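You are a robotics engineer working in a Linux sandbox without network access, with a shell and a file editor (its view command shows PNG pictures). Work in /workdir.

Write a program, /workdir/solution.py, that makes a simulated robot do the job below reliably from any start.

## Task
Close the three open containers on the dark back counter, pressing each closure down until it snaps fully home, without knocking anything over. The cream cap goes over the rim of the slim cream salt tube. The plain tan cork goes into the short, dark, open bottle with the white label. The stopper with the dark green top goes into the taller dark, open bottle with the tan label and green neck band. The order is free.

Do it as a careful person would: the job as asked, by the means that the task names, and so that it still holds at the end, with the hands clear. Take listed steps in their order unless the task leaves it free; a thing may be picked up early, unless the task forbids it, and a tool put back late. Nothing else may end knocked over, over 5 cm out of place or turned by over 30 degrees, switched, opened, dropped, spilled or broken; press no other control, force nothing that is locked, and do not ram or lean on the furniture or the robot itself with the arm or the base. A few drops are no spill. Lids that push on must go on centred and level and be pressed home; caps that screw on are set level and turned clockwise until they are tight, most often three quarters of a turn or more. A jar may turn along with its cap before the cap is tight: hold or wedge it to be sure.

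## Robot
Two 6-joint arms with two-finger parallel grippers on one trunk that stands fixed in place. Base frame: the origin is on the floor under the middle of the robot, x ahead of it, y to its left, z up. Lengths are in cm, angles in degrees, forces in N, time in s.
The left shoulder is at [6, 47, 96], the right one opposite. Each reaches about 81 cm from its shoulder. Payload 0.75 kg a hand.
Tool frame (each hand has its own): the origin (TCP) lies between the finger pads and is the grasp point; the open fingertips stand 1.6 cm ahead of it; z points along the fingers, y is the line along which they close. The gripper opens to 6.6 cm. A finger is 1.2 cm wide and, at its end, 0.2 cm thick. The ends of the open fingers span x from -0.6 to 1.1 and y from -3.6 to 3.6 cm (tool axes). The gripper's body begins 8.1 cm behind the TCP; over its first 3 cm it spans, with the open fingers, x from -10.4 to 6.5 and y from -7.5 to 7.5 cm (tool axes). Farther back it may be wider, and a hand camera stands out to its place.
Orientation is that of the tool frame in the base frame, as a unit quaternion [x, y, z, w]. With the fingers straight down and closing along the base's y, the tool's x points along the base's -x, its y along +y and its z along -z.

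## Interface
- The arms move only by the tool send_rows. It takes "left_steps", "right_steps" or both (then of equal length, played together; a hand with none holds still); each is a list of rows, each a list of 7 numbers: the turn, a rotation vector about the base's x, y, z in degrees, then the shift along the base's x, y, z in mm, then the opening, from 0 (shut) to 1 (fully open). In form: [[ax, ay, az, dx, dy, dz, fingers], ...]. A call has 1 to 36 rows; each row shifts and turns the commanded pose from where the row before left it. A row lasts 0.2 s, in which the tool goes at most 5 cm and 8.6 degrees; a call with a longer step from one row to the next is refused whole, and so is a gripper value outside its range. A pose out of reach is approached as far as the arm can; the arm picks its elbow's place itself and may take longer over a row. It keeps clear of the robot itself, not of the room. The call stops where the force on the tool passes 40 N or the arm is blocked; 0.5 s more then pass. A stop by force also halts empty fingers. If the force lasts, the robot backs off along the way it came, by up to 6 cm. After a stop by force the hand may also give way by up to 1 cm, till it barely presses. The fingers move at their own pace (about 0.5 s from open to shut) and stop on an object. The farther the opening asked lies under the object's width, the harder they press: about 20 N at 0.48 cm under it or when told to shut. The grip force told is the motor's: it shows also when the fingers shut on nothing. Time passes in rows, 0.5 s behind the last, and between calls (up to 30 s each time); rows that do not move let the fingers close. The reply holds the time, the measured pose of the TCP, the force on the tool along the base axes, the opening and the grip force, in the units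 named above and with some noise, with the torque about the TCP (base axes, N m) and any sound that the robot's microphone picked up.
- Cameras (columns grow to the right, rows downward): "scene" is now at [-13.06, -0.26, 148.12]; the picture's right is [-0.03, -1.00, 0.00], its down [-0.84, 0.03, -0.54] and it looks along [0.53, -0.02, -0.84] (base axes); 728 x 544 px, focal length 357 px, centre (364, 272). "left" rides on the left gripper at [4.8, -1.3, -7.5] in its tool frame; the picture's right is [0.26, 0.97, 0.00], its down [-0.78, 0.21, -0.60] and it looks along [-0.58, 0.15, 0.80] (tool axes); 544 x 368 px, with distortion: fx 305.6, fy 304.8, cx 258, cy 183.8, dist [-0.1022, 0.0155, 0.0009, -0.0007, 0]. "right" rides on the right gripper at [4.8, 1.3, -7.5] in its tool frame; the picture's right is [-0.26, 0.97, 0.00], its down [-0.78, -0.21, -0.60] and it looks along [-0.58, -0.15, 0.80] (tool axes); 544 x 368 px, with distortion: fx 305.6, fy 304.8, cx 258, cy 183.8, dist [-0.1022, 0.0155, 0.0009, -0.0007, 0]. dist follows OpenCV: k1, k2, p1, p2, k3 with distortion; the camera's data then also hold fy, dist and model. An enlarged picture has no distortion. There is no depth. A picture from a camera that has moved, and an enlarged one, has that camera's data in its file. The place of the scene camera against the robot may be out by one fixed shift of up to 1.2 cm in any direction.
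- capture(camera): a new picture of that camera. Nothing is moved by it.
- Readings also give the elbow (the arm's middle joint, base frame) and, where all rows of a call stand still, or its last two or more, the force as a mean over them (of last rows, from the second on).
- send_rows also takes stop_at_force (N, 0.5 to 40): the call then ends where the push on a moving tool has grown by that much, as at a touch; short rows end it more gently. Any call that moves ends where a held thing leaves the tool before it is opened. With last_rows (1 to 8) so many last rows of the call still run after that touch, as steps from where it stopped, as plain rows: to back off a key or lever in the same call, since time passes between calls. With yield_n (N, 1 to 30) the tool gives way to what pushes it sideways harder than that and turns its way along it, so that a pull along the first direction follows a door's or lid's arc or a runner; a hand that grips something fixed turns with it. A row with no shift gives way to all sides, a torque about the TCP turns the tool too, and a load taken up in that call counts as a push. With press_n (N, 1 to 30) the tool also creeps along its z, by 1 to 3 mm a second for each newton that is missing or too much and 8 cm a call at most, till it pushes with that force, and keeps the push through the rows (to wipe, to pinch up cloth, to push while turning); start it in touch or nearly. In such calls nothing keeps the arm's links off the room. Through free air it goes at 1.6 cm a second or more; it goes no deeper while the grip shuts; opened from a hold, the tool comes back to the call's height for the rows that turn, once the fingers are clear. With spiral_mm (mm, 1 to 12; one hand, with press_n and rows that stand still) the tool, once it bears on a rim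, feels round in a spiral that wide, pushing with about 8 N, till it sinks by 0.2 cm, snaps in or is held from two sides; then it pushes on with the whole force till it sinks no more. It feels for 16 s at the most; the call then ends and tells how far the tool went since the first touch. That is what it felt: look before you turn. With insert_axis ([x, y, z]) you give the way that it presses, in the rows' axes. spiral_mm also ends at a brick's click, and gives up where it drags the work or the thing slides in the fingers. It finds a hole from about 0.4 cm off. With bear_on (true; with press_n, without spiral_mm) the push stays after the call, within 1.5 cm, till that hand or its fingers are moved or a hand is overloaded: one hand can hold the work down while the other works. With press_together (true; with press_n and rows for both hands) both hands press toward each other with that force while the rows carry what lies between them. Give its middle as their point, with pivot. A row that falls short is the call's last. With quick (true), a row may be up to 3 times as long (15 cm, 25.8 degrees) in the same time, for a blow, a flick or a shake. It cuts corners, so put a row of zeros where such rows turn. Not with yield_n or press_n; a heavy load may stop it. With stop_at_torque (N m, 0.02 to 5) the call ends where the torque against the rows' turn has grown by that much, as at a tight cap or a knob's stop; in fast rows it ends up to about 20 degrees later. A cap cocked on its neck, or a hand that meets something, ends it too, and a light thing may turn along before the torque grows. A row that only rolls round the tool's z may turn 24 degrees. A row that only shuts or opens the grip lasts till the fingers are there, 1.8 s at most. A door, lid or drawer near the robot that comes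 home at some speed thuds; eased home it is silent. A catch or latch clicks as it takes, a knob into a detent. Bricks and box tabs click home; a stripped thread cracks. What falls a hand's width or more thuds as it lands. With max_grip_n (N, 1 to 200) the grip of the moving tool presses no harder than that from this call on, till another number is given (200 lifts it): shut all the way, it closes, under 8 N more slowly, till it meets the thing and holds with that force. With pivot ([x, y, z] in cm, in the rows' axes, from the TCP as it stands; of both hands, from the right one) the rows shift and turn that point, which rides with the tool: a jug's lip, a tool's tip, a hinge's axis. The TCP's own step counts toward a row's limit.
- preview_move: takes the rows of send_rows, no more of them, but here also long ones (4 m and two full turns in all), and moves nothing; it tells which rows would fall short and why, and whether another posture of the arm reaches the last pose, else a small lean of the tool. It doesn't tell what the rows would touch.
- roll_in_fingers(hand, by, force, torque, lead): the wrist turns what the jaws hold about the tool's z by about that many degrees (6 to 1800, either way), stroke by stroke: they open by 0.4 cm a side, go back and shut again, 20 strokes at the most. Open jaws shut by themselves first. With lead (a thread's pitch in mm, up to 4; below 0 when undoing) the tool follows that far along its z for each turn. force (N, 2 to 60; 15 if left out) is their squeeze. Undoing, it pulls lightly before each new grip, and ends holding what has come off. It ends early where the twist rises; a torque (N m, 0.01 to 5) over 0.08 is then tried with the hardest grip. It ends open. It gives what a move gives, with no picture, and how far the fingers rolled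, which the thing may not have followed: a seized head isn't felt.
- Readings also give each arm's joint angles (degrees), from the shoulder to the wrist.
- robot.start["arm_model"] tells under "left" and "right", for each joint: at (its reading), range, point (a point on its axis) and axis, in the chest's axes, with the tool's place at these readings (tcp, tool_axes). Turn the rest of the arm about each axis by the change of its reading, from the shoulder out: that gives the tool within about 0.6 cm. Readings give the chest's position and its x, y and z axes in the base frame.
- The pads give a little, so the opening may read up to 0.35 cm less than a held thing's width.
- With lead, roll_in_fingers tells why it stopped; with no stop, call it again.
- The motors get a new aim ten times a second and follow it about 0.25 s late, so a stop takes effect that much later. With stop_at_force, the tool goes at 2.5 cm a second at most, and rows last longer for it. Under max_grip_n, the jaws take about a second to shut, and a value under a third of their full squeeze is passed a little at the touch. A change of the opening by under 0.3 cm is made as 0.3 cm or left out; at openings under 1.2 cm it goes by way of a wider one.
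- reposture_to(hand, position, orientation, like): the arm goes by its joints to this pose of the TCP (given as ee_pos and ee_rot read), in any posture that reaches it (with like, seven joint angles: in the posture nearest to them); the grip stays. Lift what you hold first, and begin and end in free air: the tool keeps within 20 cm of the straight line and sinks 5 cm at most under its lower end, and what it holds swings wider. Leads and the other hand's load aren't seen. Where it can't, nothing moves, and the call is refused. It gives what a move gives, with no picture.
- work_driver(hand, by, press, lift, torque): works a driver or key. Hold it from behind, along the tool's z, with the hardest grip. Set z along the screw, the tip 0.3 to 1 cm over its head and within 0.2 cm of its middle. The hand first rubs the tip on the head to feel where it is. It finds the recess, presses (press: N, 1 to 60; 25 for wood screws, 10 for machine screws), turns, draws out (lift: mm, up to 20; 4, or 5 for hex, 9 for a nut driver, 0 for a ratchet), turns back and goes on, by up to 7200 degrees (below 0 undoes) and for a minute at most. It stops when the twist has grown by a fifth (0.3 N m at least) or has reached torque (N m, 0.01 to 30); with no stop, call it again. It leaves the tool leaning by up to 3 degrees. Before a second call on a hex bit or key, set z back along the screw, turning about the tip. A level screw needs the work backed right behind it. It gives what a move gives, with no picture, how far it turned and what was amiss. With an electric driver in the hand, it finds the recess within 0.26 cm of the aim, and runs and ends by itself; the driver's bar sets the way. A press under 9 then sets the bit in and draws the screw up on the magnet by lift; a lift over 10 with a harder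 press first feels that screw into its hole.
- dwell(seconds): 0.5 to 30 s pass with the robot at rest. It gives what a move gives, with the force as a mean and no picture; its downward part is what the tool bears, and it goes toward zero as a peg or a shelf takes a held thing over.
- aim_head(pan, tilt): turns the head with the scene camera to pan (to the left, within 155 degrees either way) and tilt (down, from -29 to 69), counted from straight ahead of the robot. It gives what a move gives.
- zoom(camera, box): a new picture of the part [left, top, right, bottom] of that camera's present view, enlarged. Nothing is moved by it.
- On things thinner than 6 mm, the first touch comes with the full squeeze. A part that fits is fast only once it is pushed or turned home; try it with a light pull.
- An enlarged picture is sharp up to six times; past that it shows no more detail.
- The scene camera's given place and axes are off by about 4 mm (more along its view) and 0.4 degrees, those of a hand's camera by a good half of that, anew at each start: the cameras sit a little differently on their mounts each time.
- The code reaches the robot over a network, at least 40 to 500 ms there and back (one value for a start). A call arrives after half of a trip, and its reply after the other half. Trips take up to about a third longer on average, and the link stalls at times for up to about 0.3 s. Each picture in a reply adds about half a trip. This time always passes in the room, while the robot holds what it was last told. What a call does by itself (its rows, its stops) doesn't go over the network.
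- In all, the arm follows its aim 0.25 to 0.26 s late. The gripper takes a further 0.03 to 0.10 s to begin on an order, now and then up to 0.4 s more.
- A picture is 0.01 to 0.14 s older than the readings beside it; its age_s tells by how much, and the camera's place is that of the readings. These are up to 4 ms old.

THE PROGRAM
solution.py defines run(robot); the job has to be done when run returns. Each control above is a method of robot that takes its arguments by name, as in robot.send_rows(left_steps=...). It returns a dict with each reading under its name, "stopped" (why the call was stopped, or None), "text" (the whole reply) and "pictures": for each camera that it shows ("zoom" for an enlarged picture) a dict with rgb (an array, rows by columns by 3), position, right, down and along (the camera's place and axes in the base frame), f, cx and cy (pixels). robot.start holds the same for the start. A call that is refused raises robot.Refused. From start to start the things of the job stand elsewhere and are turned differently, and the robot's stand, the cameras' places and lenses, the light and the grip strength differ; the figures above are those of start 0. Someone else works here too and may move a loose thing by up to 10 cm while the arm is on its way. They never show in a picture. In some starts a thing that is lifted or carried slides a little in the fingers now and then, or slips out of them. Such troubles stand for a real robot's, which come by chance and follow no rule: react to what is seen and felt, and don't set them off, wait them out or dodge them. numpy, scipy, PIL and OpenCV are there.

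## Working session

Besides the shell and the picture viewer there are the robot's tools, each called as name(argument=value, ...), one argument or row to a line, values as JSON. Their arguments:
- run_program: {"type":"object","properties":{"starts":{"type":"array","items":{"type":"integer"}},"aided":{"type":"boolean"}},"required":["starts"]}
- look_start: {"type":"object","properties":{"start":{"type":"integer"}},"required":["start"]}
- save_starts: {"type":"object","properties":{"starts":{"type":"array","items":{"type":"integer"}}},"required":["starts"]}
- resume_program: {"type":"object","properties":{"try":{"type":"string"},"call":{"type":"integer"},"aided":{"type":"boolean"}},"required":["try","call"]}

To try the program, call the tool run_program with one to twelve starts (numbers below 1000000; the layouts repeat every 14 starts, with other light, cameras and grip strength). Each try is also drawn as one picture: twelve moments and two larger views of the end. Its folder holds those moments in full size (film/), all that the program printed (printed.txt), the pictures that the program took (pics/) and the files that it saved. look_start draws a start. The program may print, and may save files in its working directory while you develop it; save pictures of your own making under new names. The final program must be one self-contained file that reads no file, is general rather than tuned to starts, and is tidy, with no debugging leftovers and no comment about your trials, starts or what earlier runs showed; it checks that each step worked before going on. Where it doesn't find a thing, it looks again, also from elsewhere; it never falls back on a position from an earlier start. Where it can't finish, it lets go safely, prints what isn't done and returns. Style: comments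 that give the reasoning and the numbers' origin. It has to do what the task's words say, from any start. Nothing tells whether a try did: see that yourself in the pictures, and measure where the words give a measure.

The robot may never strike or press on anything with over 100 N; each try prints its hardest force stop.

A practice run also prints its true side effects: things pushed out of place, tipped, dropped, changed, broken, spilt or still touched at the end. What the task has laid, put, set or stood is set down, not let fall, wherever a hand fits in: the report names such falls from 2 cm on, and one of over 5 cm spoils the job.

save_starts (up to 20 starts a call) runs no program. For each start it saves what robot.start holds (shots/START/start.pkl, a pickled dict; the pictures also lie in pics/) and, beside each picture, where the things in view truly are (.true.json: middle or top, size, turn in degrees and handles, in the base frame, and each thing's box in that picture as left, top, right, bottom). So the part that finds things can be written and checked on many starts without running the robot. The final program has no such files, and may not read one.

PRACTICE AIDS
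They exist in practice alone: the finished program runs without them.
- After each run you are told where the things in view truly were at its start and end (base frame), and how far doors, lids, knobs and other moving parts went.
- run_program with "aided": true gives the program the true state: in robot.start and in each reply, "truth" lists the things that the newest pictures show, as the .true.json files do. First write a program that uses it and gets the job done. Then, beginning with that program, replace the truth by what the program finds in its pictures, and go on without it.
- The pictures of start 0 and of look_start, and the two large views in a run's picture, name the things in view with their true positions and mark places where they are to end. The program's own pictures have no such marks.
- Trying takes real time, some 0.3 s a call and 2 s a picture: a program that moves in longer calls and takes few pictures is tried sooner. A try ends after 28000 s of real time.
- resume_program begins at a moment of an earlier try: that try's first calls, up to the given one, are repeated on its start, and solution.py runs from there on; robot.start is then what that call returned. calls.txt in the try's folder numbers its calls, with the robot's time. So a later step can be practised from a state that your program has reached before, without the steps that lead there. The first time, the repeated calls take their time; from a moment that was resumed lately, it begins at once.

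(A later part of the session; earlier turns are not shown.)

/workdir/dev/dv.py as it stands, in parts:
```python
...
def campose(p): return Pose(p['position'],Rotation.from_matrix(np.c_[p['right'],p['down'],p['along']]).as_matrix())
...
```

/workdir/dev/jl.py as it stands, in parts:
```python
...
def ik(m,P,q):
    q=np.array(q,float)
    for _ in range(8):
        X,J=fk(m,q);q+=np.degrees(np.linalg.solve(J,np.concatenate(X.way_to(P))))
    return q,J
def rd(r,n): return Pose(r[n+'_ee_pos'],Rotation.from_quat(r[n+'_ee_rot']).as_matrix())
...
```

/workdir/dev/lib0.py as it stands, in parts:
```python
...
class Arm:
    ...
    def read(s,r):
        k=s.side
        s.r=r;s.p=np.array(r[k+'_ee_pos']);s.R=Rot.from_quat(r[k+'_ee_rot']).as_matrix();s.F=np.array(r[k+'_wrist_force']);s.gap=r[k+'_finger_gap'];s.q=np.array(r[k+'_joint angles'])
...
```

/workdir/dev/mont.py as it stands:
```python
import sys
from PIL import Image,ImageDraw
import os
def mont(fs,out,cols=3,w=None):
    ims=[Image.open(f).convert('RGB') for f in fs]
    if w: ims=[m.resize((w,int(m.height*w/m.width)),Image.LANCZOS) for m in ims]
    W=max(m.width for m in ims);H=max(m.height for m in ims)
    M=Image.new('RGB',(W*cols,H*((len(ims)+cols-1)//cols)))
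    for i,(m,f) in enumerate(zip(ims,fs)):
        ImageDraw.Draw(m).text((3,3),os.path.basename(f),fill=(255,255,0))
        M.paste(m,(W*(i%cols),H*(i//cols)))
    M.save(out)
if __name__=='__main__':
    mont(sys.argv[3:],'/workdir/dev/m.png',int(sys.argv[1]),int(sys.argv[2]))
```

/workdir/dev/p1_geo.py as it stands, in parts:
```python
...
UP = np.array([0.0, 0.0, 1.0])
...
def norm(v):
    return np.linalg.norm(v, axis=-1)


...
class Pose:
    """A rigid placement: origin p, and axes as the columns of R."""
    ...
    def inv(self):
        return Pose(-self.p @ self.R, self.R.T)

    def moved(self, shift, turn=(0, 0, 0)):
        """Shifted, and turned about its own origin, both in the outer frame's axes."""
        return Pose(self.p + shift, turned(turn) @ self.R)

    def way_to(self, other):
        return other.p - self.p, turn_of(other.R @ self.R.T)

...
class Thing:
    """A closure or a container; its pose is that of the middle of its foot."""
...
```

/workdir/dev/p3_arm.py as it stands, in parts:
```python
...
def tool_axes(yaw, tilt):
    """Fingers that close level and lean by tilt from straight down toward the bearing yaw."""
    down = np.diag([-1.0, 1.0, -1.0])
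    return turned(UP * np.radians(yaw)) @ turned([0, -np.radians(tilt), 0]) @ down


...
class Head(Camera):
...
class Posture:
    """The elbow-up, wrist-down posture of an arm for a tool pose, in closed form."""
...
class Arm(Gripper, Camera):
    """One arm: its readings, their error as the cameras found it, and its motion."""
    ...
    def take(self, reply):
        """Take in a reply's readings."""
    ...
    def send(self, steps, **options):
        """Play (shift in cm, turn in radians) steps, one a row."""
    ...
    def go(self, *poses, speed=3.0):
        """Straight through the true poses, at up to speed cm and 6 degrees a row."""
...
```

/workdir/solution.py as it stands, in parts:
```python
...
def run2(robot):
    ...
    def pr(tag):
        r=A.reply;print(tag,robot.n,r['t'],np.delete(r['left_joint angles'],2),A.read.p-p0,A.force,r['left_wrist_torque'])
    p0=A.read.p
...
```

```bash
cd /workdir && head -117 runs/009_start0/printed.txt | sed 's/  */ /g' | cut -d' ' -f1,2,5- | cut -c1-110
```

```text
zero 2 12.7 92.3 -0.6 59.7 6.1] [ 0. 0. -0.02] [ 2.04 -2.13 6.5 ] [0.26, 0.23, -0.01]
zero 3 12.7 92.3 -0.6 59.7 6.1] [ 0. 0. -0.02] [ 2.03 -1.97 7.13] [0.27, 0.2, -0.01]
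zero 4 12.7 92.3 -0.6 59.7 6.1] [ 0. 0. -0.02] [ 1.54 -2.15 7.01] [0.2, 0.21, -0.02]
dwell 5 12.7 92.3 -0.6 59.7 6.1] [ 0. 0. -0.02] [ 2.04 -2.16 6.85] [0.21, 0.23, -0.01]
dwell 6 12.7 92.3 -0.6 59.7 6.1] [ 0. 0. -0.02] [ 1.93 -2.32 6.75] [0.24, 0.31, 0.01]
j4 +1 [31. 12.7 92.3 -0.6 59.7 6.1] [ 0. 0. -0.03] [ 2.43 -2.13 6.83] [0.23, 0.22, 0.03]
j4 +1 [31. 12.7 92.3 -0.6 59.7 6.1] [ 0. 0. -0.03] [ 1.75 -2.08 6.69] [0.22, 0.25, -0.01]
j4 +1 [31. 12.7 92.5 -0.6 59.7 6. ] [-0.07 0.08 -0.14] [ 1.73 -2.29 6.26] [0.07, -0.01, -0.02]
j4 +1 [31. 12.7 92.5 -0.6 59.7 6. ] [-0.07 0.08 -0.14] [ 2.18 -2.06 4.67] [-0.05, -0.2, 0.02]
j4 +1 [31. 12.7 92.5 -0.6 59.7 6. ] [-0.07 0.08 -0.14] [ 2.01 -1.88 4.86] [-0.05, -0.2, -0.03]
j4 +1 [31. 12.7 92.5 -0.6 59.7 6. ] [-0.07 0.08 -0.15] [ 2.08 -1.89 4.43] [-0.06, -0.21, -0.02]
j4 +1 [31. 12.7 92.5 -0.6 59.8 6. ] [-0.1 0.09 -0.15] [ 3.08 -2.15 4.06] [-0.11, -0.29, -0.01]
j4 +1 [31. 12.7 92.6 -0.6 60. 6. ] [-0.21 0.17 -0.23] [ 2.23 -1.78 3.49] [-0.1, -0.26, -0.01]
j4 +1 [31. 12.7 92.6 -0.6 60. 6. ] [-0.21 0.17 -0.23] [ 0.7 -0.79 3.58] [-0.09, -0.28, -0.01]
j4 -1 [31. 12.7 92.6 -0.6 60. 6. ] [-0.21 0.17 -0.23] [ 0.86 -1.07 3.2 ] [-0.07, -0.23, 0.0]
j4 -1 [31. 12.7 92.6 -0.6 60. 6. ] [-0.21 0.17 -0.23] [ 0.37 -0.81 3.49] [-0.09, -0.27, -0.03]
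j4 -1 [31. 12.7 92.6 -0.6 60. 6. ] [-0.22 0.18 -0.24] [-4.86 2.78 0.99] [-0.15, -0.3, 0.03]
j4 -1 [31. 12.7 92.6 -0.6 60. 6. ] [-0.22 0.18 -0.24] [-5.35 2.86 1.05] [-0.12, -0.35, -0.02]
j4 -1 [30.9 12.8 92.6 -0.4 60. 5.8] [-0.19 0.14 -0.32] [-1.8 0.22 3.38] [0.29, 0.26, 0.01]
j4 -1 [30.9 12.8 92.6 -0.4 60. 5.8] [-0.19 0.14 -0.32] [-0.2 -0.99 4.22] [0.23, 0.24, 0.04]
j4 -1 [30.9 12.8 92.6 -0.4 60. 5.8] [-0.18 0.15 -0.32] [-7.29 3.12 0.34] [0.07, -0.08, 0.02]
j4 -1 [30.9 12.8 92.6 -0.4 60. 5.8] [-0.18 0.15 -0.32] [-8.58 4.05 -0.28] [0.04, -0.15, 0.02]
j4 -1 [30.9 12.8 92.6 -0.4 59.8 5.8] [-0.17 0.11 -0.3 ] [-6.59 3.09 1.24] [0.19, 0.31, -0.01]
j4 -1 [30.9 12.8 92.6 -0.4 59.8 5.8] [-0.17 0.11 -0.3 ] [-7.03 3.69 1.66] [0.18, 0.33, 0.02]
j4 -1 [30.9 12.8 92.6 -0.4 59.8 5.8] [-0.17 0.11 -0.3 ] [-6.92 3.5 1.46] [0.18, 0.32, 0.05]
j4 -1 [30.9 12.8 92.6 -0.4 59.6 5.8] [-0.07 0.06 -0.28] [-2.88 1.48 2.72] [0.15, 0.32, -0.01]
j4 -1 [30.9 12.8 92.6 -0.4 59.6 5.8] [-0.07 0.06 -0.28] [-4.11 2.14 2.09] [0.14, 0.19, 0.0]
j4 -1 [30.9 12.8 92.6 -0.4 59.6 5.8] [-0.07 0.06 -0.28] [-5.32 2.21 1.83] [0.12, 0.16, 0.02]
j4 +1 [30.9 12.8 92.6 -0.4 59.5 5.8] [-0.06 0.05 -0.28] [-5.44 3.37 2.21] [0.21, 0.31, 0.05]
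j4 +1 [30.9 12.8 92.6 -0.4 59.4 5.8] [-0.03 0.04 -0.27] [ 0.42 -0.84 4.09] [0.17, 0.32, 0.0]
j4 +1 [30.9 12.8 92.6 -0.4 59.4 5.8] [-0.03 0.04 -0.27] [ 1.18 -1.07 5.09] [0.18, 0.28, 0.01]
j4 +1 [30.9 12.8 92.6 -0.4 59.4 5.8] [-0.03 0.04 -0.27] [ 0.96 -1.26 4.87] [0.2, 0.33, 0.02]
j4 +1 [30.9 12.8 92.6 -0.4 59.4 5.8] [-0.03 0.04 -0.27] [ 1.07 -1.03 4.87] [0.16, 0.33, 0.03]
j0 +1 [30.9 12.8 92.6 -0.4 59.4 5.8] [-0.02 0.06 -0.27] [ 1.12 -1.85 4.87] [0.18, 0.3, 0.0]
j0 +1 [30.9 12.8 92.6 -0.4 59.4 5.8] [-0.02 0.06 -0.27] [ 1.66 -1.78 5.12] [0.21, 0.3, 0.03]
j0 +1 [30.9 12.8 92.6 -0.7 59.4 6.2] [ 0.02 0.13 -0.28] [0.02 0.34 2.92] [-0.25, -0.27, 0.01]
j0 +1 [30.9 12.8 92.6 -0.7 59.4 6.2] [ 0.02 0.13 -0.28] [-0.71 0.33 2.05] [-0.25, -0.18, 0.04]
j0 +1 [30.9 12.8 92.6 -0.7 59.4 6.2] [ 0.03 0.15 -0.28] [ 1.43 -1.88 3.23] [-0.17, -0.17, 0.03]
j0 +1 [30.9 12.8 92.6 -0.7 59.4 6.2] [ 0.03 0.15 -0.28] [ 1.46 -2.02 3.47] [-0.15, -0.17, 0.0]
j0 +1 [30.9 12.8 92.6 -0.7 59.4 6.2] [ 0.03 0.15 -0.28] [ 2.03 -2.48 3.5 ] [-0.19, -0.16, 0.07]
j0 +1 [30.7 12.8 92.6 -0.7 59.4 6.1] [ 0.08 0.26 -0.25] [-2.87 0.8 0.91] [-0.24, -0.29, 0.05]
j0 +1 [30.6 12.8 92.6 -0.7 59.4 6. ] [ 0.14 0.33 -0.27] [-3.08 0.96 1.37] [-0.17, -0.24, 0.04]
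j0 -1 [30.6 12.8 92.6 -0.7 59.4 6. ] [ 0.14 0.33 -0.27] [-0.4 -0.63 2.32] [-0.17, -0.18, 0.02]
j0 -1 [30.6 12.8 92.6 -0.7 59.4 6. ] [ 0.14 0.33 -0.27] [-2.69 1.49 1.4 ] [-0.19, -0.29, -0.02]
j0 -1 [30.6 12.8 92.6 -0.7 59.4 6. ] [ 0.14 0.33 -0.27] [-1.23 0.51 3.22] [-0.05, 0.02, -0.01]
j0 -1 [30.6 12.8 92.6 -0.7 59.5 6. ] [ 0.13 0.33 -0.28] [-4.66 3.8 0.35] [-0.22, -0.26, -0.04]
j0 -1 [30.6 12.8 92.6 -0.7 59.5 6.1] [ 0.13 0.33 -0.28] [0.26 1.08 2.65] [-0.16, -0.15, 0.0]
j0 -1 [30.6 12.8 92.6 -0.7 59.5 6.1] [ 0.13 0.33 -0.28] [1.05 0.91 2.75] [-0.19, -0.11, 0.0]
j0 -1 [30.7 12.8 92.6 -0.7 59.5 6.2] [ 0.07 0.27 -0.26] [-1.9 2.54 1.6 ] [-0.22, -0.17, 0.03]
j0 -1 [30.7 12.8 92.6 -0.7 59.5 6.2] [ 0.07 0.27 -0.26] [-2.14 2.39 1.71] [-0.24, -0.17, 0.0]
j0 -1 [30.8 12.8 92.6 -0.4 59.5 5.8] [-0.03 0.13 -0.28] [0.18 0.33 3.37] [0.15, 0.15, 0.01]
j0 -1 [30.8 12.8 92.6 -0.4 59.5 5.8] [-0.03 0.13 -0.28] [ 0.3 -0.67 4.01] [0.19, 0.16, -0.01]
j0 -1 [30.8 12.8 92.6 -0.4 59.5 5.8] [-0.03 0.13 -0.28] [ 0.17 -0.23 4.03] [0.21, 0.16, -0.01]
j0 -1 [30.8 12.8 92.6 -0.4 59.5 5.8] [-0.03 0.13 -0.28] [ 0.29 -0.32 4.45] [0.17, 0.15, 0.0]
j0 -1 [30.8 12.8 92.6 -0.4 59.5 5.8] [-0.04 0.11 -0.28] [ 2.9 -0.69 5.08] [0.18, 0.2, -0.07]
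j0 -1 [31. 12.8 92.6 -0.4 59.5 6. ] [-0.09 -0.02 -0.29] [0.4 0.7 3.79] [0.13, 0.17, -0.03]
j0 +1 [31. 12.8 92.6 -0.4 59.5 6. ] [-0.09 -0.02 -0.29] [0.03 0.86 3.83] [0.16, 0.16, -0.04]
j0 +1 [31. 12.8 92.6 -0.4 59.5 6. ] [-0.09 -0.02 -0.29] [ 0.58 -0.07 4.07] [0.15, 0.16, -0.03]
j0 +1 [31. 12.8 92.6 -0.4 59.5 5.9] [-0.09 -0.02 -0.29] [-1.59 0.54 3.25] [0.16, 0.11, 0.01]
j0 +1 [31. 12.8 92.6 -0.4 59.5 5.9] [-0.09 -0.02 -0.29] [-2.06 0.37 2.81] [0.13, 0.1, -0.03]
j0 +1 [30.9 12.8 92.6 -0.4 59.5 5.8] [-0.06 0.02 -0.29] [ 0.22 -1.27 4.19] [0.22, 0.19, 0.0]
j2 +1 [30.9 12.8 92.8 -0.4 59.3 5.8] [-0.08 0.05 -0.37] [ 4.22 -3.91 6.45] [0.27, 0.26, 0.05]
j2 +1 [30.9 12.8 92.8 -0.5 59.3 5.8] [-0.06 0.07 -0.37] [ 1.41 -0.98 4.19] [-0.1, 0.03, 0.0]
j2 +1 [30.9 12.8 93. -0.5 59.3 5.8] [-0.15 0.13 -0.5 ] [ 5.04 -2.73 6.17] [0.08, 0.35, 0.01]
j2 +1 [30.9 12.8 93.3 -0.6 59.1 5.8] [-0.2 0.2 -0.64] [ 3.19 -2.03 4.39] [-0.27, -0.24, 0.01]
j2 +1 [30.9 12.8 93.3 -0.6 59.2 5.8] [-0.2 0.21 -0.65] [-3.21 2.1 1.22] [-0.26, -0.24, 0.02]
j2 +1 [30.9 12.8 93.3 -0.6 59.5 5.8] [-0.32 0.27 -0.66] [-3.1 1.96 1.37] [-0.13, -0.31, 0.02]
j2 +1 [30.9 12.8 93.3 -0.6 59.5 5.8] [-0.32 0.27 -0.66] [-6.57 4.06 0.22] [-0.14, -0.31, 0.0]
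j2 +1 [30.9 12.8 93.3 -0.6 59.5 5.8] [-0.31 0.27 -0.66] [ 1.69 -1.55 4.53] [0.05, -0.03, -0.04]
j2 +1 [30.9 12.8 93.4 -0.6 59.5 5.8] [-0.37 0.31 -0.77] [ 4.57 -2.51 6.29] [0.2, 0.25, -0.02]
j2 -1 [30.9 12.8 93.5 -0.6 59.5 5.8] [-0.38 0.31 -0.79] [ 0.79 -1.02 4.52] [0.13, 0.09, 0.0]
j2 -1 [30.9 12.8 93.5 -0.6 59.5 5.8] [-0.38 0.31 -0.79] [-2.27 0.57 2.14] [-0.05, -0.16, -0.03]
j2 -1 [30.9 12.8 93.5 -0.6 59.5 5.8] [-0.4 0.32 -0.79] [-3.46 1.66 0.25] [-0.08, -0.32, -0.01]
j2 -1 [30.9 12.8 93.5 -0.6 59.8 5.8] [-0.44 0.35 -0.79] [-12.21 6.94 -3.21] [-0.1, -0.3, 0.06]
j2 -1 [30.9 12.8 93.5 -0.6 59.8 5.8] [-0.44 0.35 -0.79] [-10.7 5.55 -2.12] [0.02, 0.04, 0.02]
j2 -1 [30.9 12.9 93.1 -0.6 59.8 5.8] [-0.32 0.28 -0.63] [-15.01 8.85 -4.34] [-0.19, -0.28, 0.0]
j2 -1 [30.9 12.9 93.1 -0.6 59.8 5.8] [-0.32 0.28 -0.63] [-11.28 6.22 -2.43] [0.06, 0.08, 0.03]
j2 -1 [30.9 12.9 93. -0.6 59.8 5.8] [-0.3 0.25 -0.57] [-13.8 8.02 -4.31] [-0.16, -0.21, -0.01]
j2 -1 [30.9 12.9 93. -0.6 59.8 5.8] [-0.29 0.25 -0.57] [-13.96 7.57 -3.72] [-0.14, -0.17, 0.02]
j2 -1 [30.8 13. 92.7 -0.2 59.8 5.5] [-0.17 0.12 -0.46] [-10.13 5.09 -1.62] [0.19, 0.19, 0.0]
j2 -1 [30.8 13. 92.7 -0.2 59.8 5.5] [-0.17 0.12 -0.46] [-7.57 3.25 -0.34] [0.26, 0.16, -0.01]
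j2 -1 [30.8 13. 92.7 -0.5 59.5 6.1] [-0.06 0.19 -0.43] [-6.41 4.45 -0.59] [-0.04, 0.18, 0.01]
j2 -1 [30.8 13. 92.7 -0.5 59.5 6.1] [-0.06 0.19 -0.43] [-9.09 6.03 -1.77] [0.03, 0.2, 0.0]
j2 -1 [30.8 13. 92.7 -0.5 59.5 6.1] [-0.04 0.18 -0.41] [-12.48 8.3 -4.47] [-0.2, -0.16, -0.02]
j2 +1 [30.8 13. 92.7 -0.5 59.5 6.1] [-0.04 0.18 -0.41] [-8.86 5.46 -2.44] [0.01, 0.15, 0.0]
j2 +1 [30.8 13. 92.7 -0.5 59.5 6.1] [-0.04 0.18 -0.41] [-7.25 4.78 -1.06] [0.02, 0.14, -0.02]
j2 +1 [30.8 13. 92.7 -0.6 59.4 6.2] [-0.01 0.17 -0.4 ] [-0.46 1.69 2.09] [0.1, 0.32, 0.0]
j2 +1 [30.8 13. 92.7 -0.6 59.3 6.2] [ 0.06 0.12 -0.39] [ 1.88 -0.75 3.94] [0.17, 0.36, 0.02]
j2 +1 [30.8 13. 92.7 -0.6 59.5 6. ] [-0.02 0.19 -0.39] [-5.14 3.8 -0.17] [-0.17, -0.13, 0.02]
j1 +1 [30.8 13. 92.7 -0.6 59.4 6. ] [-0.01 0.18 -0.39] [1.22 0.48 4.43] [0.1, 0.34, 0.05]
j1 +1 [30.8 13.2 92.7 -0.6 59.6 6. ] [-0.04 0.2 -0.66] [-5.73 3.82 0.59] [-0.13, -0.31, -0.03]
j1 +1 [30.8 13.3 92.7 -0.6 59.6 6. ] [-0.04 0.2 -0.68] [-1.09 1.18 4.64] [0.17, 0.2, 0.01]
j1 +1 [30.8 13.7 92.7 -0.6 59.6 6. ] [-0.08 0.21 -1.02] [-4. 3.07 2.13] [-0.11, -0.23, -0.05]
j1 +1 [30.8 13.9 92.7 -0.6 59.6 6. ] [-0.05 0.2 -1.15] [-3.85 2.28 3.22] [0.19, 0.33, -0.02]
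j1 +1 [30.8 14.3 92.7 -0.6 59.6 6. ] [-0.06 0.21 -1.5 ] [-4.64 2.89 1.9 ] [-0.1, -0.3, -0.04]
j1 +1 [30.8 14.4 92.7 -0.6 59.6 6. ] [-0.06 0.22 -1.59] [-6.04 3.68 1.4 ] [0.06, 0.1, 0.0]
j1 +1 [30.8 14.8 92.7 -0.6 59.6 6. ] [-0.06 0.24 -1.9 ] [-2.63 1.77 3.55] [-0.1, -0.26, -0.01]
j1 +1 [30.8 14.8 92.7 -0.6 59.6 6. ] [-0.08 0.24 -1.95] [-4.43 2.93 3.12] [0.15, 0.23, 0.0]
j1 -1 [30.8 14.8 92.7 -0.6 59.7 6. ] [-0.09 0.25 -1.95] [-9.43 6.22 -1.16] [-0.15, -0.3, -0.04]
j1 -1 [30.8 14.8 92.7 -0.6 59.7 6. ] [-0.09 0.25 -1.94] [-2.16 1.99 1.7 ] [0.14, 0.28, -0.05]
j1 -1 [30.8 14.8 92.7 -0.6 59.7 6. ] [-0.09 0.25 -1.94] [-3.86 3.37 -0.44] [-0.03, -0.01, -0.02]
j1 -1 [30.9 14.8 92.7 -0.8 59.7 6.2] [-0.11 0.26 -1.94] [ 0.1 0.99 -0.27] [0.03, 0.26, 0.0]
j1 -1 [30.9 14.8 92.7 -0.7 59.7 6.2] [-0.1 0.23 -1.94] [ 4.33 -2.2 0.93] [0.26, 0.22, -0.06]
j1 -1 [30.9 14.8 92.7 -0.7 59.8 6.2] [-0.16 0.22 -1.96] [-0.37 0.11 -4.08] [-0.1, -0.33, -0.01]
j1 -1 [30.9 14.8 92.7 -0.7 59.8 6.2] [-0.16 0.22 -1.95] [ 0.41 0.7 -4.31] [-0.08, -0.05, -0.03]
j1 -1 [30.9 14.8 92.7 -0.6 59.4 6.2] [-0.02 0.14 -1.93] [ 9.63 -6.06 -1.37] [0.28, 0.25, 0.0]
j1 -1 [30.9 14.8 92.7 -0.6 59.5 6.2] [-0.03 0.14 -1.93] [ 6.78 -4.51 -5.06] [-0.13, -0.33, -0.02]
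j1 -1 [30.9 14.8 92.7 -0.6 59.6 6.2] [-0.07 0.17 -1.94] [ 5.32 -3.3 -6.45] [-0.09, -0.32, -0.01]
j1 -1 [30.9 14.5 92.7 -0.6 59.7 6.2] [-0.1 0.17 -1.67] [ 7.17 -4.33 -5.69] [-0.07, -0.35, -0.04]
j1 -1 [30.9 14.2 92.7 -0.5 59.7 6.2] [-0.14 0.16 -1.44] [ 6.91 -4.36 -5.46] [-0.12, -0.35, -0.03]
j1 -1 [30.9 14.1 92.7 -0.5 59.8 6.2] [-0.15 0.14 -1.34] [ 2.68 -2.12 -8. ] [-0.13, -0.3, -0.01]
j1 -1 [30.9 13.7 92.7 -0.5 59.6 6.2] [-0.09 0.13 -0.99] [11.13 -6.44 -2.08] [-0.02, 0.16, 0.08]
j1 +1 [30.9 13.7 92.7 -0.5 59.4 6.2] [-0.03 0.09 -0.99] [14.85 -9.38 0.24] [0.13, 0.32, 0.03]
j1 +1 [30.9 13.7 92.7 -0.5 59.4 6.2] [-0.03 0.09 -0.99] [ 9.3 -5.96 -1.05] [0.03, 0.12, 0.0]
j1 +1 [30.9 13.7 92.8 -0.4 59.3 6.1] [-0.07 0.07 -1.03] [ 8.2 -5.42 -1.03] [-0.1, -0.31, 0.03]
j1 +1 [30.9 13.7 92.8 -0.5 59.5 6.1] [-0.1 0.14 -1.03] [-1.55 1.17 -4.01] [-0.22, -0.24, 0.02]
j1 +1 [30.9 13.7 92.8 -0.5 59.5 6.1] [-0.09 0.14 -1.03] [ 4.99 -2.58 1.44] [0.11, 0.38, -0.01]
```

```bash
cd /workdir && cat > dev/q1.py <<'E'
from jl import *
st,log=pickle.load(open('/workdir/runs/009_start0/log.pkl','rb'));n='left'
C=rd(st,n);P=[];Q=[];W=[];X=[]
print(st['left_ee_pos'],st['left_ee_rot'])
for f,kw,r in log:
    if f=='send_rows':
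        for row in kw[n+'_steps']: C=C.moved(np.array(row[3:6])/10,np.radians(row[:3]))
        if 'left_mean force' in r:
            P.append(C.p);Q.append(C.R);W.append(np.r_[r['left_mean force'],r['left_wrist_torque']]);X.append(r['left_ee_pos'])
P,Q,W,X=map(np.array,(P,Q,W,X));still=norm(np.diff(X,axis=0))<.025;print(len(P),still.sum())
dW=np.diff(W,axis=0)[still]/[1,1,1,.05,.05,.05]
def res(P,Q):
    rv=Rotation.from_matrix(Q@Q[0].T).as_rotvec()
    A=np.diff(np.c_[P,rv],axis=0)[still]
    return np.sqrt(((dW-A@np.linalg.lstsq(A,dW,rcond=None)[0])**2).mean(0))
rq=lambda Q,d:Rotation.from_quat(np.round(Rotation.from_matrix(Q).as_quat(),d)).as_matrix()
print('raw',np.sqrt((dW**2).mean(0)),'\nnone',res(P,Q),'\npos',res(np.round(P,1),Q),'\npos+q3',res(np.round(P,1),rq(Q,3)))
out=[]
for o in np.array(np.meshgrid(*[np.arange(-.05,.05,.01)]*3)).reshape(3,-1).T: out.append((norm(res(np.round(P+o,1),Q)),*o))
out.sort();print(np.array(out[:5]),np.median([o[0] for o in out]))
o=np.array(out[0][1:]);print(res(np.round(P+o,1),Q),res(np.round(P+o,1),rq(Q,3)))
E
cd dev && python3 q1.py
```

```text
[27.54, 9.21, 105.56] [0.0, 1.0, 0.007, -0.003]
143 90
raw [2.82 1.78 1.68 2.22 3.79 0.6 ] 
none [2.76 1.75 1.51 1.99 3.54 0.58] 
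pos [2.74 1.73 1.51 2.01 3.57 0.58] 
pos+q3 [2.69 1.69 1.48 2.01 3.56 0.59]
[[ 5.27 -0.04  0.04 -0.01]
 [ 5.27 -0.04 -0.01 -0.01]
 [ 5.27 -0.04 -0.03 -0.01]
 [ 5.28 -0.04 -0.04 -0.01]
 [ 5.28 -0.04 -0.05 -0.01]] 5.44778777051166
[2.6  1.66 1.46 1.92 3.47 0.58] [2.64 1.67 1.49 1.96 3.51 0.59]
```

```bash
cd /workdir/dev && cat > q2.py <<'E'
from jl import *
st,log=pickle.load(open('/workdir/runs/009_start0/log.pkl','rb'));n='left';m=st['arm_model'][n]
C=rd(st,n);rows=[]
for i,(f,kw,r) in enumerate(log):
    if f=='send_rows':
        for row in kw[n+'_steps']: C=C.moved(np.array(row[3:6])/10,np.radians(row[:3]))
        if 'left_mean force' in r:
            q0=np.delete(r[n+'_joint angles'],2);X=rd(r,n)
            if log[min(i+1,len(log)-1)][0]=='zoom':
                cp=campose(log[i+1][2]['pictures']['zoom'])
                if 'mount' not in dir(): mount=X.inv()@cp
                X=Pose(X.p,(cp@mount.inv()).R)
            q,J=ik(m,X,q0);qc,_=ik(m,C,q0)
            F=np.array(r['left_mean force']);M=np.array(r['left_wrist_torque'])
            w=X.p-19.97*X.z
            tF=J.T@np.r_[F/100,np.cross(w-X.p,F)/100];tM=J.T@np.r_[0,0,0,M]
            rows.append((q,qc,tF,tM))
q,qc,tF,tM=map(np.array,zip(*rows))
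for i in range(3,59): print(i,qc[i]-qc[2],q[i]-q[3],tF[i,:3],tM[i,3:])
s=slice(87,115);print(np.polyfit(tM[s,4],tF[s,2],1))
E
python3 q2.py | sed 's/  */ /g'
```

```text
3 [-0. 0. 0. -0. 0.1 0. ] [0. 0. 0. 0. 0. 0.] [ 0.24 -2.18 -2.23] [-0.07 0.31 0. ]
4 [-0. 0. 0. -0. 0.2 0. ] [-0. 0. -0. 0. 0. -0.] [ 0.36 -2.25 -2.14] [-0.06 0.33 -0.03]
5 [-0. 0. 0. -0. 0.3 0. ] [-0.06 -0.03 0.23 0.05 -0.03 -0.14] [ 0.44 -2.05 -2.02] [-0.07 0.03 -0.04]
6 [-0. 0. 0. -0. 0.4 0. ] [-0.06 -0.03 0.23 0.04 -0.03 -0.14] [ 0.27 -1.34 -1.58] [-0.05 -0.2 0.01]
7 [-0. 0. 0. -0. 0.5 0. ] [-0.06 -0.03 0.23 0.04 -0.03 -0.14] [ 0.24 -1.47 -1.62] [-0.07 -0.2 -0.04]
8 [-0. 0. 0. -0. 0.6 0. ] [-0.06 -0.03 0.24 0.04 -0.04 -0.14] [ 0.23 -1.28 -1.5 ] [-0.06 -0.21 -0.03]
9 [-0. 0. 0. -0. 0.7 0. ] [-0.05 -0.03 0.23 0.04 0.07 -0.13] [ 0.11 -0.93 -1.47] [-0.06 -0.31 -0.02]
10 [-0. 0. 0. -0. 0.8 0. ] [-0.05 -0.03 0.33 0.02 0.33 -0.11] [ 0.16 -0.88 -1.23] [-0.05 -0.27 -0.02]
11 [-0. 0. 0. -0. 0.9 0. ] [-0.05 -0.03 0.32 0.02 0.34 -0.11] [ 0.13 -1.28 -1.12] [-0.07 -0.29 -0.02]
12 [-0. 0. 0. -0. 0.8 0. ] [-0.05 -0.03 0.32 0.02 0.35 -0.11] [ 0.2 -1.06 -1.03] [-0.06 -0.23 -0.01]
13 [-0. 0. 0. -0. 0.7 0. ] [-0.05 -0.03 0.32 0.02 0.35 -0.11] [ 0.21 -1.3 -1.07] [-0.07 -0.28 -0.04]
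14 [-0. 0. 0. -0. 0.6 0. ] [-0.06 -0.03 0.34 0.02 0.36 -0.11] [ 0.05 -1.53 0.16] [-0.02 -0.33 0.03]
15 [-0. 0. 0. -0. 0.5 0. ] [-0.06 -0.03 0.33 0.02 0.36 -0.11] [ 0.13 -1.65 0.18] [-0.08 -0.36 -0.04]
16 [-0. 0. 0. -0. 0.4 0. ] [-0.11 0.13 0.26 0.22 0.33 -0.28] [ 0.31 -1.73 -0.84] [-0.11 0.37 -0.02]
17 [-0. 0. 0. -0. 0.3 0. ] [-0.11 0.13 0.26 0.21 0.33 -0.28] [ 0.39 -1.68 -1.25] [-0.06 0.32 0.02]
18 [-0. 0. 0. -0. 0.2 0. ] [-0.13 0.13 0.25 0.22 0.33 -0.3 ] [ 0.44 -1.71 0.53] [-0.09 -0.03 -0.01]
19 [-0. 0. 0. -0. 0.1 0. ] [-0.13 0.13 0.25 0.22 0.33 -0.3 ] [ 0.39 -1.77 0.84] [-0.1 -0.11 -0.01]
20 [-0. 0. 0. -0. -0. 0.] [-0.09 0.08 0.32 0.22 0.15 -0.26] [ 0.31 -1.96 0.22] [-0.01 0.36 -0.01]
21 [-0. 0. 0. -0. -0.1 0. ] [-0.09 0.08 0.32 0.22 0.15 -0.26] [ 0.19 -2.27 0.15] [0.02 0.38 0.02]
22 [-0. 0. 0. -0. -0.2 -0. ] [-0.09 0.08 0.32 0.22 0.15 -0.26] [ 0.23 -2.15 0.2 ] [0.02 0.37 0.05]
23 [-0. 0. 0. 0. -0.3 -0. ] [-0.1 0.12 0.26 0.22 -0.1 -0.29] [ 0.09 -1.77 -0.53] [ 0.03 0.35 -0. ]
24 [-0. 0. 0. 0. -0.4 -0. ] [-0.1 0.13 0.26 0.23 -0.09 -0.3 ] [ 0.12 -1.79 -0.23] [-0.02 0.23 -0.01]
25 [-0. 0. 0. 0. -0.5 -0. ] [-0.1 0.13 0.26 0.23 -0.09 -0.3 ] [ 0.35 -1.89 -0.07] [-0.01 0.2 0.01]
26 [-0. 0. 0. 0. -0.4 -0. ] [-0.1 0.12 0.28 0.22 -0.16 -0.28] [-0.04 -2.19 -0.13] [-0.01 0.37 0.04]
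27 [-0. 0. 0. 0. -0.3 -0. ] [-0.11 0.12 0.28 0.23 -0.25 -0.28] [ 0.21 -1.53 -1.25] [0.02 0.36 0. ]
28 [-0. 0. 0. -0. -0.2 -0. ] [-0.11 0.12 0.28 0.23 -0.25 -0.28] [ 0.13 -1.79 -1.6 ] [-0.01 0.33 0. ]
29 [-0. 0. 0. -0. -0.1 0. ] [-0.11 0.12 0.27 0.23 -0.25 -0.28] [ 0.24 -1.72 -1.53] [0. 0.39 0.02]
30 [-0. 0. 0. -0. -0. 0.] [-0.11 0.12 0.27 0.23 -0.25 -0.28] [ 0.14 -1.73 -1.52] [0.04 0.37 0.03]
31 [-0.05 0. 0. -0. -0. 0. ] [-0.14 0.12 0.28 0.23 -0.25 -0.34] [ 0.42 -1.63 -1.56] [-0. 0.35 -0. ]
32 [-0.1 0. 0. -0. -0. 0. ] [-0.14 0.12 0.28 0.23 -0.25 -0.34] [ 0.28 -1.65 -1.67] [-0.02 0.37 0.02]
33 [-0.15 0. 0. -0. -0. 0. ] [-0.14 0.12 0.3 -0.02 -0.27 0.1 ] [-0.12 -1.24 -0.83] [ 0.08 -0.36 0.03]
34 [-0.2 0. 0. -0. -0. 0. ] [-0.14 0.12 0.3 -0.02 -0.27 0.1 ] [ 0.03 -1. -0.53] [ 0.13 -0.28 0.07]
35 [-0.25 0. 0. -0. -0. 0. ] [-0.17 0.12 0.3 -0.02 -0.26 0.09] [ 0.36 -0.9 -1.11] [ 0.06 -0.23 0.05]
36 [-0.3 0. 0. -0. -0. 0. ] [-0.17 0.12 0.3 -0.02 -0.26 0.09] [ 0.41 -0.98 -1.19] [ 0.04 -0.22 0.01]
37 [-0.35 0. 0. -0. -0. 0. ] [-0.17 0.12 0.3 -0.02 -0.26 0.09] [ 0.45 -0.85 -1.25] [ 0.1 -0.23 0.09]
38 [-0.4 0. 0. -0. -0. 0. ] [-0.31 0.08 0.3 -0.03 -0.23 0.03] [ 0.32 -0.95 -0.03] [ 0.07 -0.37 0.07]
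39 [-0.45 0. 0. -0. -0. 0. ] [-0.43 0.13 0.26 -0.02 -0.22 -0.1 ] [ 0.31 -1.19 -0.15] [ 0.03 -0.29 0.05]
40 [-0.4 0. -0. -0. -0. 0. ] [-0.43 0.13 0.25 -0.02 -0.21 -0.1 ] [ 0.31 -0.96 -0.67] [ 0.06 -0.24 0.04]
41 [-0.35 0. -0. -0. -0. 0. ] [-0.43 0.13 0.26 -0.02 -0.21 -0.1 ] [ 0.04 -1.19 -0.16] [ 0.01 -0.35 -0.01]
42 [-0.3 0. -0. -0. -0. 0. ] [-0.43 0.13 0.25 -0.02 -0.21 -0.1 ] [ 0.08 -1.6 -0.83] [ 0.05 -0.01 0. ]
43 [-0.25 0. -0. -0. -0. 0. ] [-0.42 0.14 0.26 -0.02 -0.19 -0.09] [-0.37 -1.33 0.37] [ 0.04 -0.34 -0.02]
44 [-0.2 0. -0. -0. -0. -0. ] [-0.42 0.14 0.26 -0.03 -0.19 -0.01] [-0.44 -1.16 -0.74] [ 0.06 -0.21 0.02]
45 [-0.15 0. -0. -0. -0. -0. ] [-0.42 0.14 0.26 -0.03 -0.19 -0.01] [-0.55 -1.05 -0.83] [ 0.1 -0.19 0.03]
46 [-0.1 0. -0. -0. -0. -0. ] [-0.32 0.09 0.29 -0.03 -0.17 0.11] [-0.5 -1.25 -0.23] [ 0.11 -0.26 0.06]
47 [-0.05 0. -0. -0. -0. -0. ] [-0.32 0.09 0.29 -0.03 -0.17 0.11] [-0.4 -1.32 -0.25] [ 0.12 -0.27 0.03]
48 [-0. 0. -0. -0. -0. -0.] [-0.2 0.07 0.35 0.21 -0.22 -0.22] [-0.16 -1.4 -0.97] [-0.05 0.21 -0.01]
49 [ 0.05 0. -0. -0. -0. -0. ] [-0.2 0.07 0.35 0.21 -0.22 -0.22] [ 0.17 -1.54 -1.21] [-0.08 0.23 -0.03]
50 [ 0.1 0. -0. -0. -0. -0. ] [-0.2 0.07 0.35 0.21 -0.22 -0.22] [ 0.05 -1.61 -1.19] [-0.1 0.25 -0.04]
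51 [ 0.15 0. -0. -0. -0. -0. ] [-0.2 0.07 0.35 0.21 -0.22 -0.22] [ 0.05 -1.76 -1.32] [-0.07 0.22 -0.02]
52 [ 0.2 0. -0. -0. -0. -0. ] [-0.17 0.08 0.35 0.21 -0.22 -0.22] [-0.37 -1.53 -1.7 ] [-0.07 0.26 -0.08]
53 [ 0.25 0. -0. -0. -0. -0. ] [ 0. 0.12 0.31 0.21 -0.23 -0.09] [-0.33 -1.57 -1.09] [-0.03 0.21 -0.04]
54 [ 0.2 0. -0. -0. -0. -0. ] [ 0. 0.12 0.3 0.21 -0.22 -0.09] [-0.31 -1.67 -1.07] [-0.06 0.22 -0.05]
55 [ 0.15 0. -0. -0. -0. -0. ] [-0. 0.12 0.3 0.21 -0.22 -0.09] [-0.1 -1.58 -1.22] [-0.05 0.21 -0.04]
56 [ 0.1 0. -0. -0. -0. -0. ] [-0. 0.12 0.3 0.22 -0.22 -0.12] [ 0.15 -1.67 -0.81] [-0.07 0.18 -0.01]
57 [ 0.05 0. -0. -0. -0. -0. ] [-0. 0.12 0.3 0.22 -0.22 -0.12] [ 0.31 -1.55 -0.66] [-0.07 0.15 -0.05]
58 [-0. 0. -0. -0. -0. -0.] [-0.07 0.13 0.29 0.23 -0.22 -0.26] [ 0.4 -1.57 -1.28] [-0.09 0.28 -0.03]
[-2.27 0.01]
```

```bash
cd /workdir && cat > dev/e7.py <<'E'
def run2(robot):
    head=Head(robot);L=Arm(robot,'left');A=L
    th={k:Thing(k,Pose([*o['centre'][:2],74])) for k,o in robot.T.items()}
    b=th['short'];O=np.zeros(3);Z=(O,O);rng=np.random.default_rng(0)
    A.go(Pose(b.top+UP*9,tool_axes(-25,15)),Pose(b.top+UP*6,tool_axes(-25,15)))
    C0=A.command;p0=A.read.p
    def stat(tag,E):
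        E=np.array(E);print(tag,'mean',E.mean(0),'std',np.round(E.std(0)*10,2),'mm / 0.1deg')
    def err(): s,t=A.command.way_to(A.read);return np.r_[s,np.degrees(t)]
    for N in(1,3,8):
        E=[]
        for i in range(9):
            o=C0.p+rng.uniform(-.2,.2,3)-A.command.p
            A.send([(np.array([.2,.35,1.5])+o,O),Z,(np.array([-.2,-.35,0]),O)]+[(-UP*1.5/N,O)]*N+[Z]);E.append(err())
        stat(f'peck{N}',E[1:])
    for opt in({'yield_n':30},{'stop_at_force':40}):
        E=[]
        for i in range(9):
            o=C0.p+rng.uniform(-.2,.2,3)-A.command.p
            A.send([(np.array([.2,.35,1.5])+o,O),Z,(np.array([-.2,-.35,0]),O)]+[(-UP*1.5/4,O)]*4+[Z],**opt);E.append(err())
        stat(f'peck{opt}',E[1:])
    def jstep(dq):
        t=Posture(A.shoulder,A.command).jacobian@np.radians(dq);return (t[:3],t[3:])
    def pr(tag):
        r=A.reply;print(tag,robot.n,np.delete(r['left_joint angles'],2),A.read.p-p0,A.force,r['left_wrist_torque'])
    for sg in [1]*8+[-1]*10:
        A.send([jstep(np.eye(6)[4]*.1*sg),Z,Z],yield_n=30);pr(f'y {sg:+d}')
    for sg in [1]*8+[-1]*10:
        A.command=A.command.moved(*jstep(np.eye(6)[4]*.1*sg))
        A.reply=robot.reposture_to(hand='left',position=A.command.p.tolist(),orientation=Rotation.from_matrix(A.command.R).as_quat().tolist(),like=A.reply['left_joint angles']);A.take(A.reply);pr(f"r {sg:+d} {A.reply['t']}")
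E
cat dev/p1_geo.py dev/p2_vis.py dev/p3_arm.py dev/dbg.py dev/e7.py > solution.py
```

```text
(no output)
```

run_program(
  starts=[0],
  aided=true,
)

```text
start 0: the program ran to its end; ended at 156 s after 82 calls; force stops 0; side effects: none; picture: runs/010_start0/film.png
truly, at the start (base frame, cm): salt tube middle [47.9, 2.4, 78.4], turned 42.0 degrees; gin bottle middle [46.2, 23.2, 82.1], turned 103.0 degrees; gin bottle middle [45.9, -21.1, 84.5], turned -171.0 degrees; gin bottle stopper middle [41.0, 6.0, 75.5], turned -90.0 degrees; syrup bottle cap middle [56.0, -24.0, 94.6], turned -98.0 degrees; salt tube cap middle [43.0, -2.0, 75.0], turned -90.0 degrees; gin bottle stopper middle [42.0, -10.0, 75.5], turned -90.0 degrees; tall ribbed glass middle [57.0, 17.6, 80.2], turned -46.0 degrees; ribbed glass middle [57.0, 26.0, 78.4], turned -57.0 degrees; syrup bottle middle [56.0, -24.0, 84.6], turned -98.0 degrees
truly, at the end (base frame, cm): 
 [0.12, 0.35, -0.02]
y -1 59 [30.6 13.5 93.  -0.6 59.   5.9] [ 0.09  0.38 -1.06] [ 3.86 -1.53  4.35] [0.16, 0.32, 0.0]
y -1 60 [30.6 13.5 93.  -0.6 59.   5.9] [ 0.09  0.38 -1.06] [ 4.17 -1.27  4.28] [0.14, 0.33, -0.01]
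y -1 61 [30.6 13.5 93.  -0.6 59.   5.9] [ 0.08  0.37 -1.06] [1.02 0.6  2.79] [0.08, 0.23, 0.01]
y -1 62 [30.6 13.5 93.  -0.6 59.   5.9] [ 0.08  0.37 -1.06] [-4.48  3.46  0.62] [0.04, 0.12, 0.01]
y -1 63 [30.6 13.5 93.  -0.6 59.   5.9] [ 0.08  0.37 -1.06] [-4.67  3.58  0.78] [0.05, 0.12, 0.01]
y -1 64 [30.6 13.5 93.  -0.6 59.   5.9] [ 0.08  0.37 -1.06] [-9.31  5.79 -1.25] [-0.04, 0.0, 0.02]
r +1 139.0 65 [31.  13.7 93.  -1.7 58.9  6.6] [ 0.08  0.35 -1.21] [-3.4  3.8  3.4] [0.12, 0.35, 0.02]
r +1 140.0 66 [31.  13.7 93.  -1.7 58.9  6.7] [ 0.08  0.35 -1.22] [-3.9  3.8  4.3] [0.08, 0.35, 0.04]
r +1 140.9 67 [31.1 13.8 93.  -1.9 58.9  6.9] [ 0.09  0.31 -1.28] [-6.   4.5  0.8] [-0.2, -0.12, -0.02]
r +1 141.9 68 [31.1 13.8 93.  -1.9 58.9  6.9] [ 0.09  0.31 -1.28] [-5.5  4.3  0.9] [-0.23, -0.12, -0.02]
r +1 142.9 69 [31.1 13.8 93.  -1.9 58.9  6.9] [ 0.09  0.31 -1.28] [-6.3  4.4  0.6] [-0.21, -0.15, -0.02]
r +1 143.8 70 [31.1 13.8 93.  -1.9 58.9  6.9] [ 0.09  0.31 -1.28] [-3.1  3.2  2.4] [-0.21, -0.15, -0.01]
r +1 144.8 71 [31.1 13.9 93.  -1.9 59.5  6.9] [-0.1   0.42 -1.37] [-10.5   6.9  -2.5] [-0.15, -0.3, -0.01]
r +1 145.8 72 [31.1 13.9 93.  -1.9 59.5  6.9] [-0.1   0.43 -1.37] [-10.8   7.4  -1.3] [-0.16, -0.26, -0.01]
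r -1 146.8 73 [31.1 13.9 93.  -1.9 59.5  6.9] [-0.1   0.43 -1.37] [-10.2   7.5  -3.3] [-0.17, -0.3, -0.01]
r -1 147.7 74 [31.1 13.9 93.  -1.9 59.5  6.9] [-0.1   0.43 -1.37] [-10.2   6.   -1.3] [-0.18, -0.29, -0.03]
r -1 148.7 75 [31.1 13.9 93.  -1.9 59.4  6.9] [-0.02  0.39 -1.36] [-4.2  2.9  1.4] [0.09, 0.35, 0.03]
r -1 149.7 76 [31.1 13.9 93.  -1.9 59.3  6.9] [-0.02  0.39 -1.36] [-4.7  2.   3.2] [0.15, 0.34, -0.01]
r -1 150.6 77 [31.1 13.9 93.  -1.9 59.3  6.9] [-0.02  0.39 -1.36] [-8.9  7.   0.2] [0.04, 0.23, -0.01]
r -1 151.6 78 [31.1 14.  93.  -1.9 59.3  6.9] [-0.05  0.38 -1.42] [-11.    8.1  -1.2] [0.0, 0.16, -0.01]
r -1 152.6 79 [31.1 14.  93.  -1.9 59.3  6.9] [-0.05  0.38 -1.42] [-10.5   7.7  -1.6] [-0.01, 0.15, -0.02]
r -1 153.6 80 [31.1 14.1 93.  -1.9 59.3  6.9] [-0.03  0.36 -1.49] [-14.4   9.9  -3.7] [-0.14, -0.09, -0.02]
r -1 154.6 81 [31.1 14.1 93.  -1.9 58.6  6.9] [ 0.19  0.23 -1.45] [-1.8  2.   1.6] [0.05, 0.19, -0.02]
r -1 155.5 82 [31.1 14.1 93.  -1.9 58.6  6.9] [ 0.19  0.24 -1.45] [-5.6  5.1  0.1] [-0.11, 0.01, -0.01]
```

```bash
cd /workdir && head -32 runs/010_start0/printed.txt | sed 's/  */ /g' | cut -c1-200
```

```text
peck1 mean [-0.04 0.12 0.3 -0.81 0.78 0.06] std [0.39 0.51 2.51 1.65 3.11 0.54] mm / 0.1deg
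peck3 mean [-0.03 0.1 0.38 -0.86 0.73 0.04] std [0.42 0.38 2.16 1.41 2.65 0.48] mm / 0.1deg
peck8 mean [-0.04 0.08 0.33 -0.85 0.73 0.05] std [0.53 0.32 2.75 1.92 2.54 0.21] mm / 0.1deg
peck{'yield_n': 30} mean [ 0.03 0.12 0.27 -0.95 0.62 0.07] std [0.28 0.1 2.34 1.37 1.94 0.54] mm / 0.1deg
peck{'stop_at_force': 40} mean [-0. 0.13 0.03 -0.86 0.72 0.11] std [0.24 0.18 1.95 1.48 2.22 0.48] mm / 0.1deg
y +1 47 [30.6 13.5 92.6 -0.5 59.1 5.9] [ 0.23 0.25 -0.81] [ 5.7 -2.47 6.26] [0.14, 0.33, -0.01]
y +1 48 [30.6 13.5 92.9 -0.5 58.9 5.9] [ 0.18 0.29 -0.98] [ 5.91 -3.14 6.14] [0.1, 0.24, -0.04]
y +1 49 [30.6 13.5 92.9 -0.5 58.9 5.9] [ 0.18 0.29 -0.98] [ 5.29 -2.32 4.87] [0.04, 0.22, -0.02]
y +1 50 [30.6 13.5 93. -0.5 58.9 5.9] [ 0.15 0.31 -1.02] [ 6.17 -3.47 5.31] [0.14, 0.22, 0.01]
y +1 51 [30.6 13.5 93. -0.5 59. 5.6] [ 0.1 0.35 -1.08] [0.12 0.11 1.86] [-0.26, -0.24, 0.04]
y +1 52 [30.6 13.5 93. -0.5 59. 5.6] [ 0.1 0.35 -1.08] [-0.88 0.89 1.42] [-0.27, -0.28, 0.08]
y +1 53 [30.6 13.5 93. -0.5 59. 5.6] [ 0.1 0.35 -1.08] [ 4.5 -2.39 3.93] [-0.13, 0.01, 0.02]
y +1 54 [30.6 13.5 93. -0.6 59. 5.8] [ 0.1 0.39 -1.08] [ 5.27 -2.04 3.76] [-0.24, -0.24, -0.04]
y -1 55 [30.6 13.5 93. -0.6 59. 5.8] [ 0.1 0.39 -1.08] [ 5.1 -2.25 3.56] [-0.25, -0.26, -0.03]
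y -1 56 [30.6 13.5 93. -0.6 59.1 5.8] [ 0.07 0.42 -1.07] [-1.37 1.9 1.23] [-0.25, -0.21, 0.0]
y -1 57 [30.6 13.5 93. -0.6 59.1 5.8] [ 0.07 0.42 -1.07] [-0.89 1.83 0.69] [-0.22, -0.23, 0.01]
y -1 58 [30.6 13.5 93. -0.6 59. 5.9] [ 0.09 0.39 -1.06] [0.61 0.39 2.76] [0.12, 0.35, -0.02]
y -1 59 [30.6 13.5 93. -0.6 59. 5.9] [ 0.09 0.38 -1.06] [ 3.86 -1.53 4.35] [0.16, 0.32, 0.0]
y -1 60 [30.6 13.5 93. -0.6 59. 5.9] [ 0.09 0.38 -1.06] [ 4.17 -1.27 4.28] [0.14, 0.33, -0.01]
y -1 61 [30.6 13.5 93. -0.6 59. 5.9] [ 0.08 0.37 -1.06] [1.02 0.6 2.79] [0.08, 0.23, 0.01]
y -1 62 [30.6 13.5 93. -0.6 59. 5.9] [ 0.08 0.37 -1.06] [-4.48 3.46 0.62] [0.04, 0.12, 0.01]
y -1 63 [30.6 13.5 93. -0.6 59. 5.9] [ 0.08 0.37 -1.06] [-4.67 3.58 0.78] [0.05, 0.12, 0.01]
y -1 64 [30.6 13.5 93. -0.6 59. 5.9] [ 0.08 0.37 -1.06] [-9.31 5.79 -1.25] [-0.04, 0.0, 0.02]
r +1 139.0 65 [31. 13.7 93. -1.7 58.9 6.6] [ 0.08 0.35 -1.21] [-3.4 3.8 3.4] [0.12, 0.35, 0.02]
r +1 140.0 66 [31. 13.7 93. -1.7 58.9 6.7] [ 0.08 0.35 -1.22] [-3.9 3.8 4.3] [0.08, 0.35, 0.04]
r +1 140.9 67 [31.1 13.8 93. -1.9 58.9 6.9] [ 0.09 0.31 -1.28] [-6. 4.5 0.8] [-0.2, -0.12, -0.02]
r +1 141.9 68 [31.1 13.8 93. -1.9 58.9 6.9] [ 0.09 0.31 -1.28] [-5.5 4.3 0.9] [-0.23, -0.12, -0.02]
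r +1 142.9 69 [31.1 13.8 93. -1.9 58.9 6.9] [ 0.09 0.31 -1.28] [-6.3 4.4 0.6] [-0.21, -0.15, -0.02]
r +1 143.8 70 [31.1 13.8 93. -1.9 58.9 6.9] [ 0.09 0.31 -1.28] [-3.1 3.2 2.4] [-0.21, -0.15, -0.01]
r +1 144.8 71 [31.1 13.9 93. -1.9 59.5 6.9] [-0.1 0.42 -1.37] [-10.5 6.9 -2.5] [-0.15, -0.3, -0.01]
r +1 145.8 72 [31.1 13.9 93. -1.9 59.5 6.9] [-0.1 0.43 -1.37] [-10.8 7.4 -1.3] [-0.16, -0.26, -0.01]
r -1 146.8 73 [31.1 13.9 93. -1.9 59.5 6.9] [-0.1 0.43 -1.37] [-10.2 7.5 -3.3] [-0.17, -0.3, -0.01]
```

```bash
cd /workdir
ls runs/005_start14/pics | head -8; ls shots/3/pics; python3 dev/mont.py 2 780 runs/005_start14/pics/$(ls runs/005_start14/pics | grep -v json | sed -n 4p) runs/007_start0/pics/$(ls runs/007_start0/pics | grep zoom | grep -v json| head -1) shots/10/pics/*scene.png shots/13/pics/*scene.png
```

```text
000_left.json
000_left.png
000_right.json
000_right.png
000_scene.json
000_scene.png
005_scene.json
005_scene.png
000_left.json
000_left.png
000_left.true.json
000_right.json
000_right.png
000_right.true.json
000_scene.json
000_scene.png
000_scene.true.json
```

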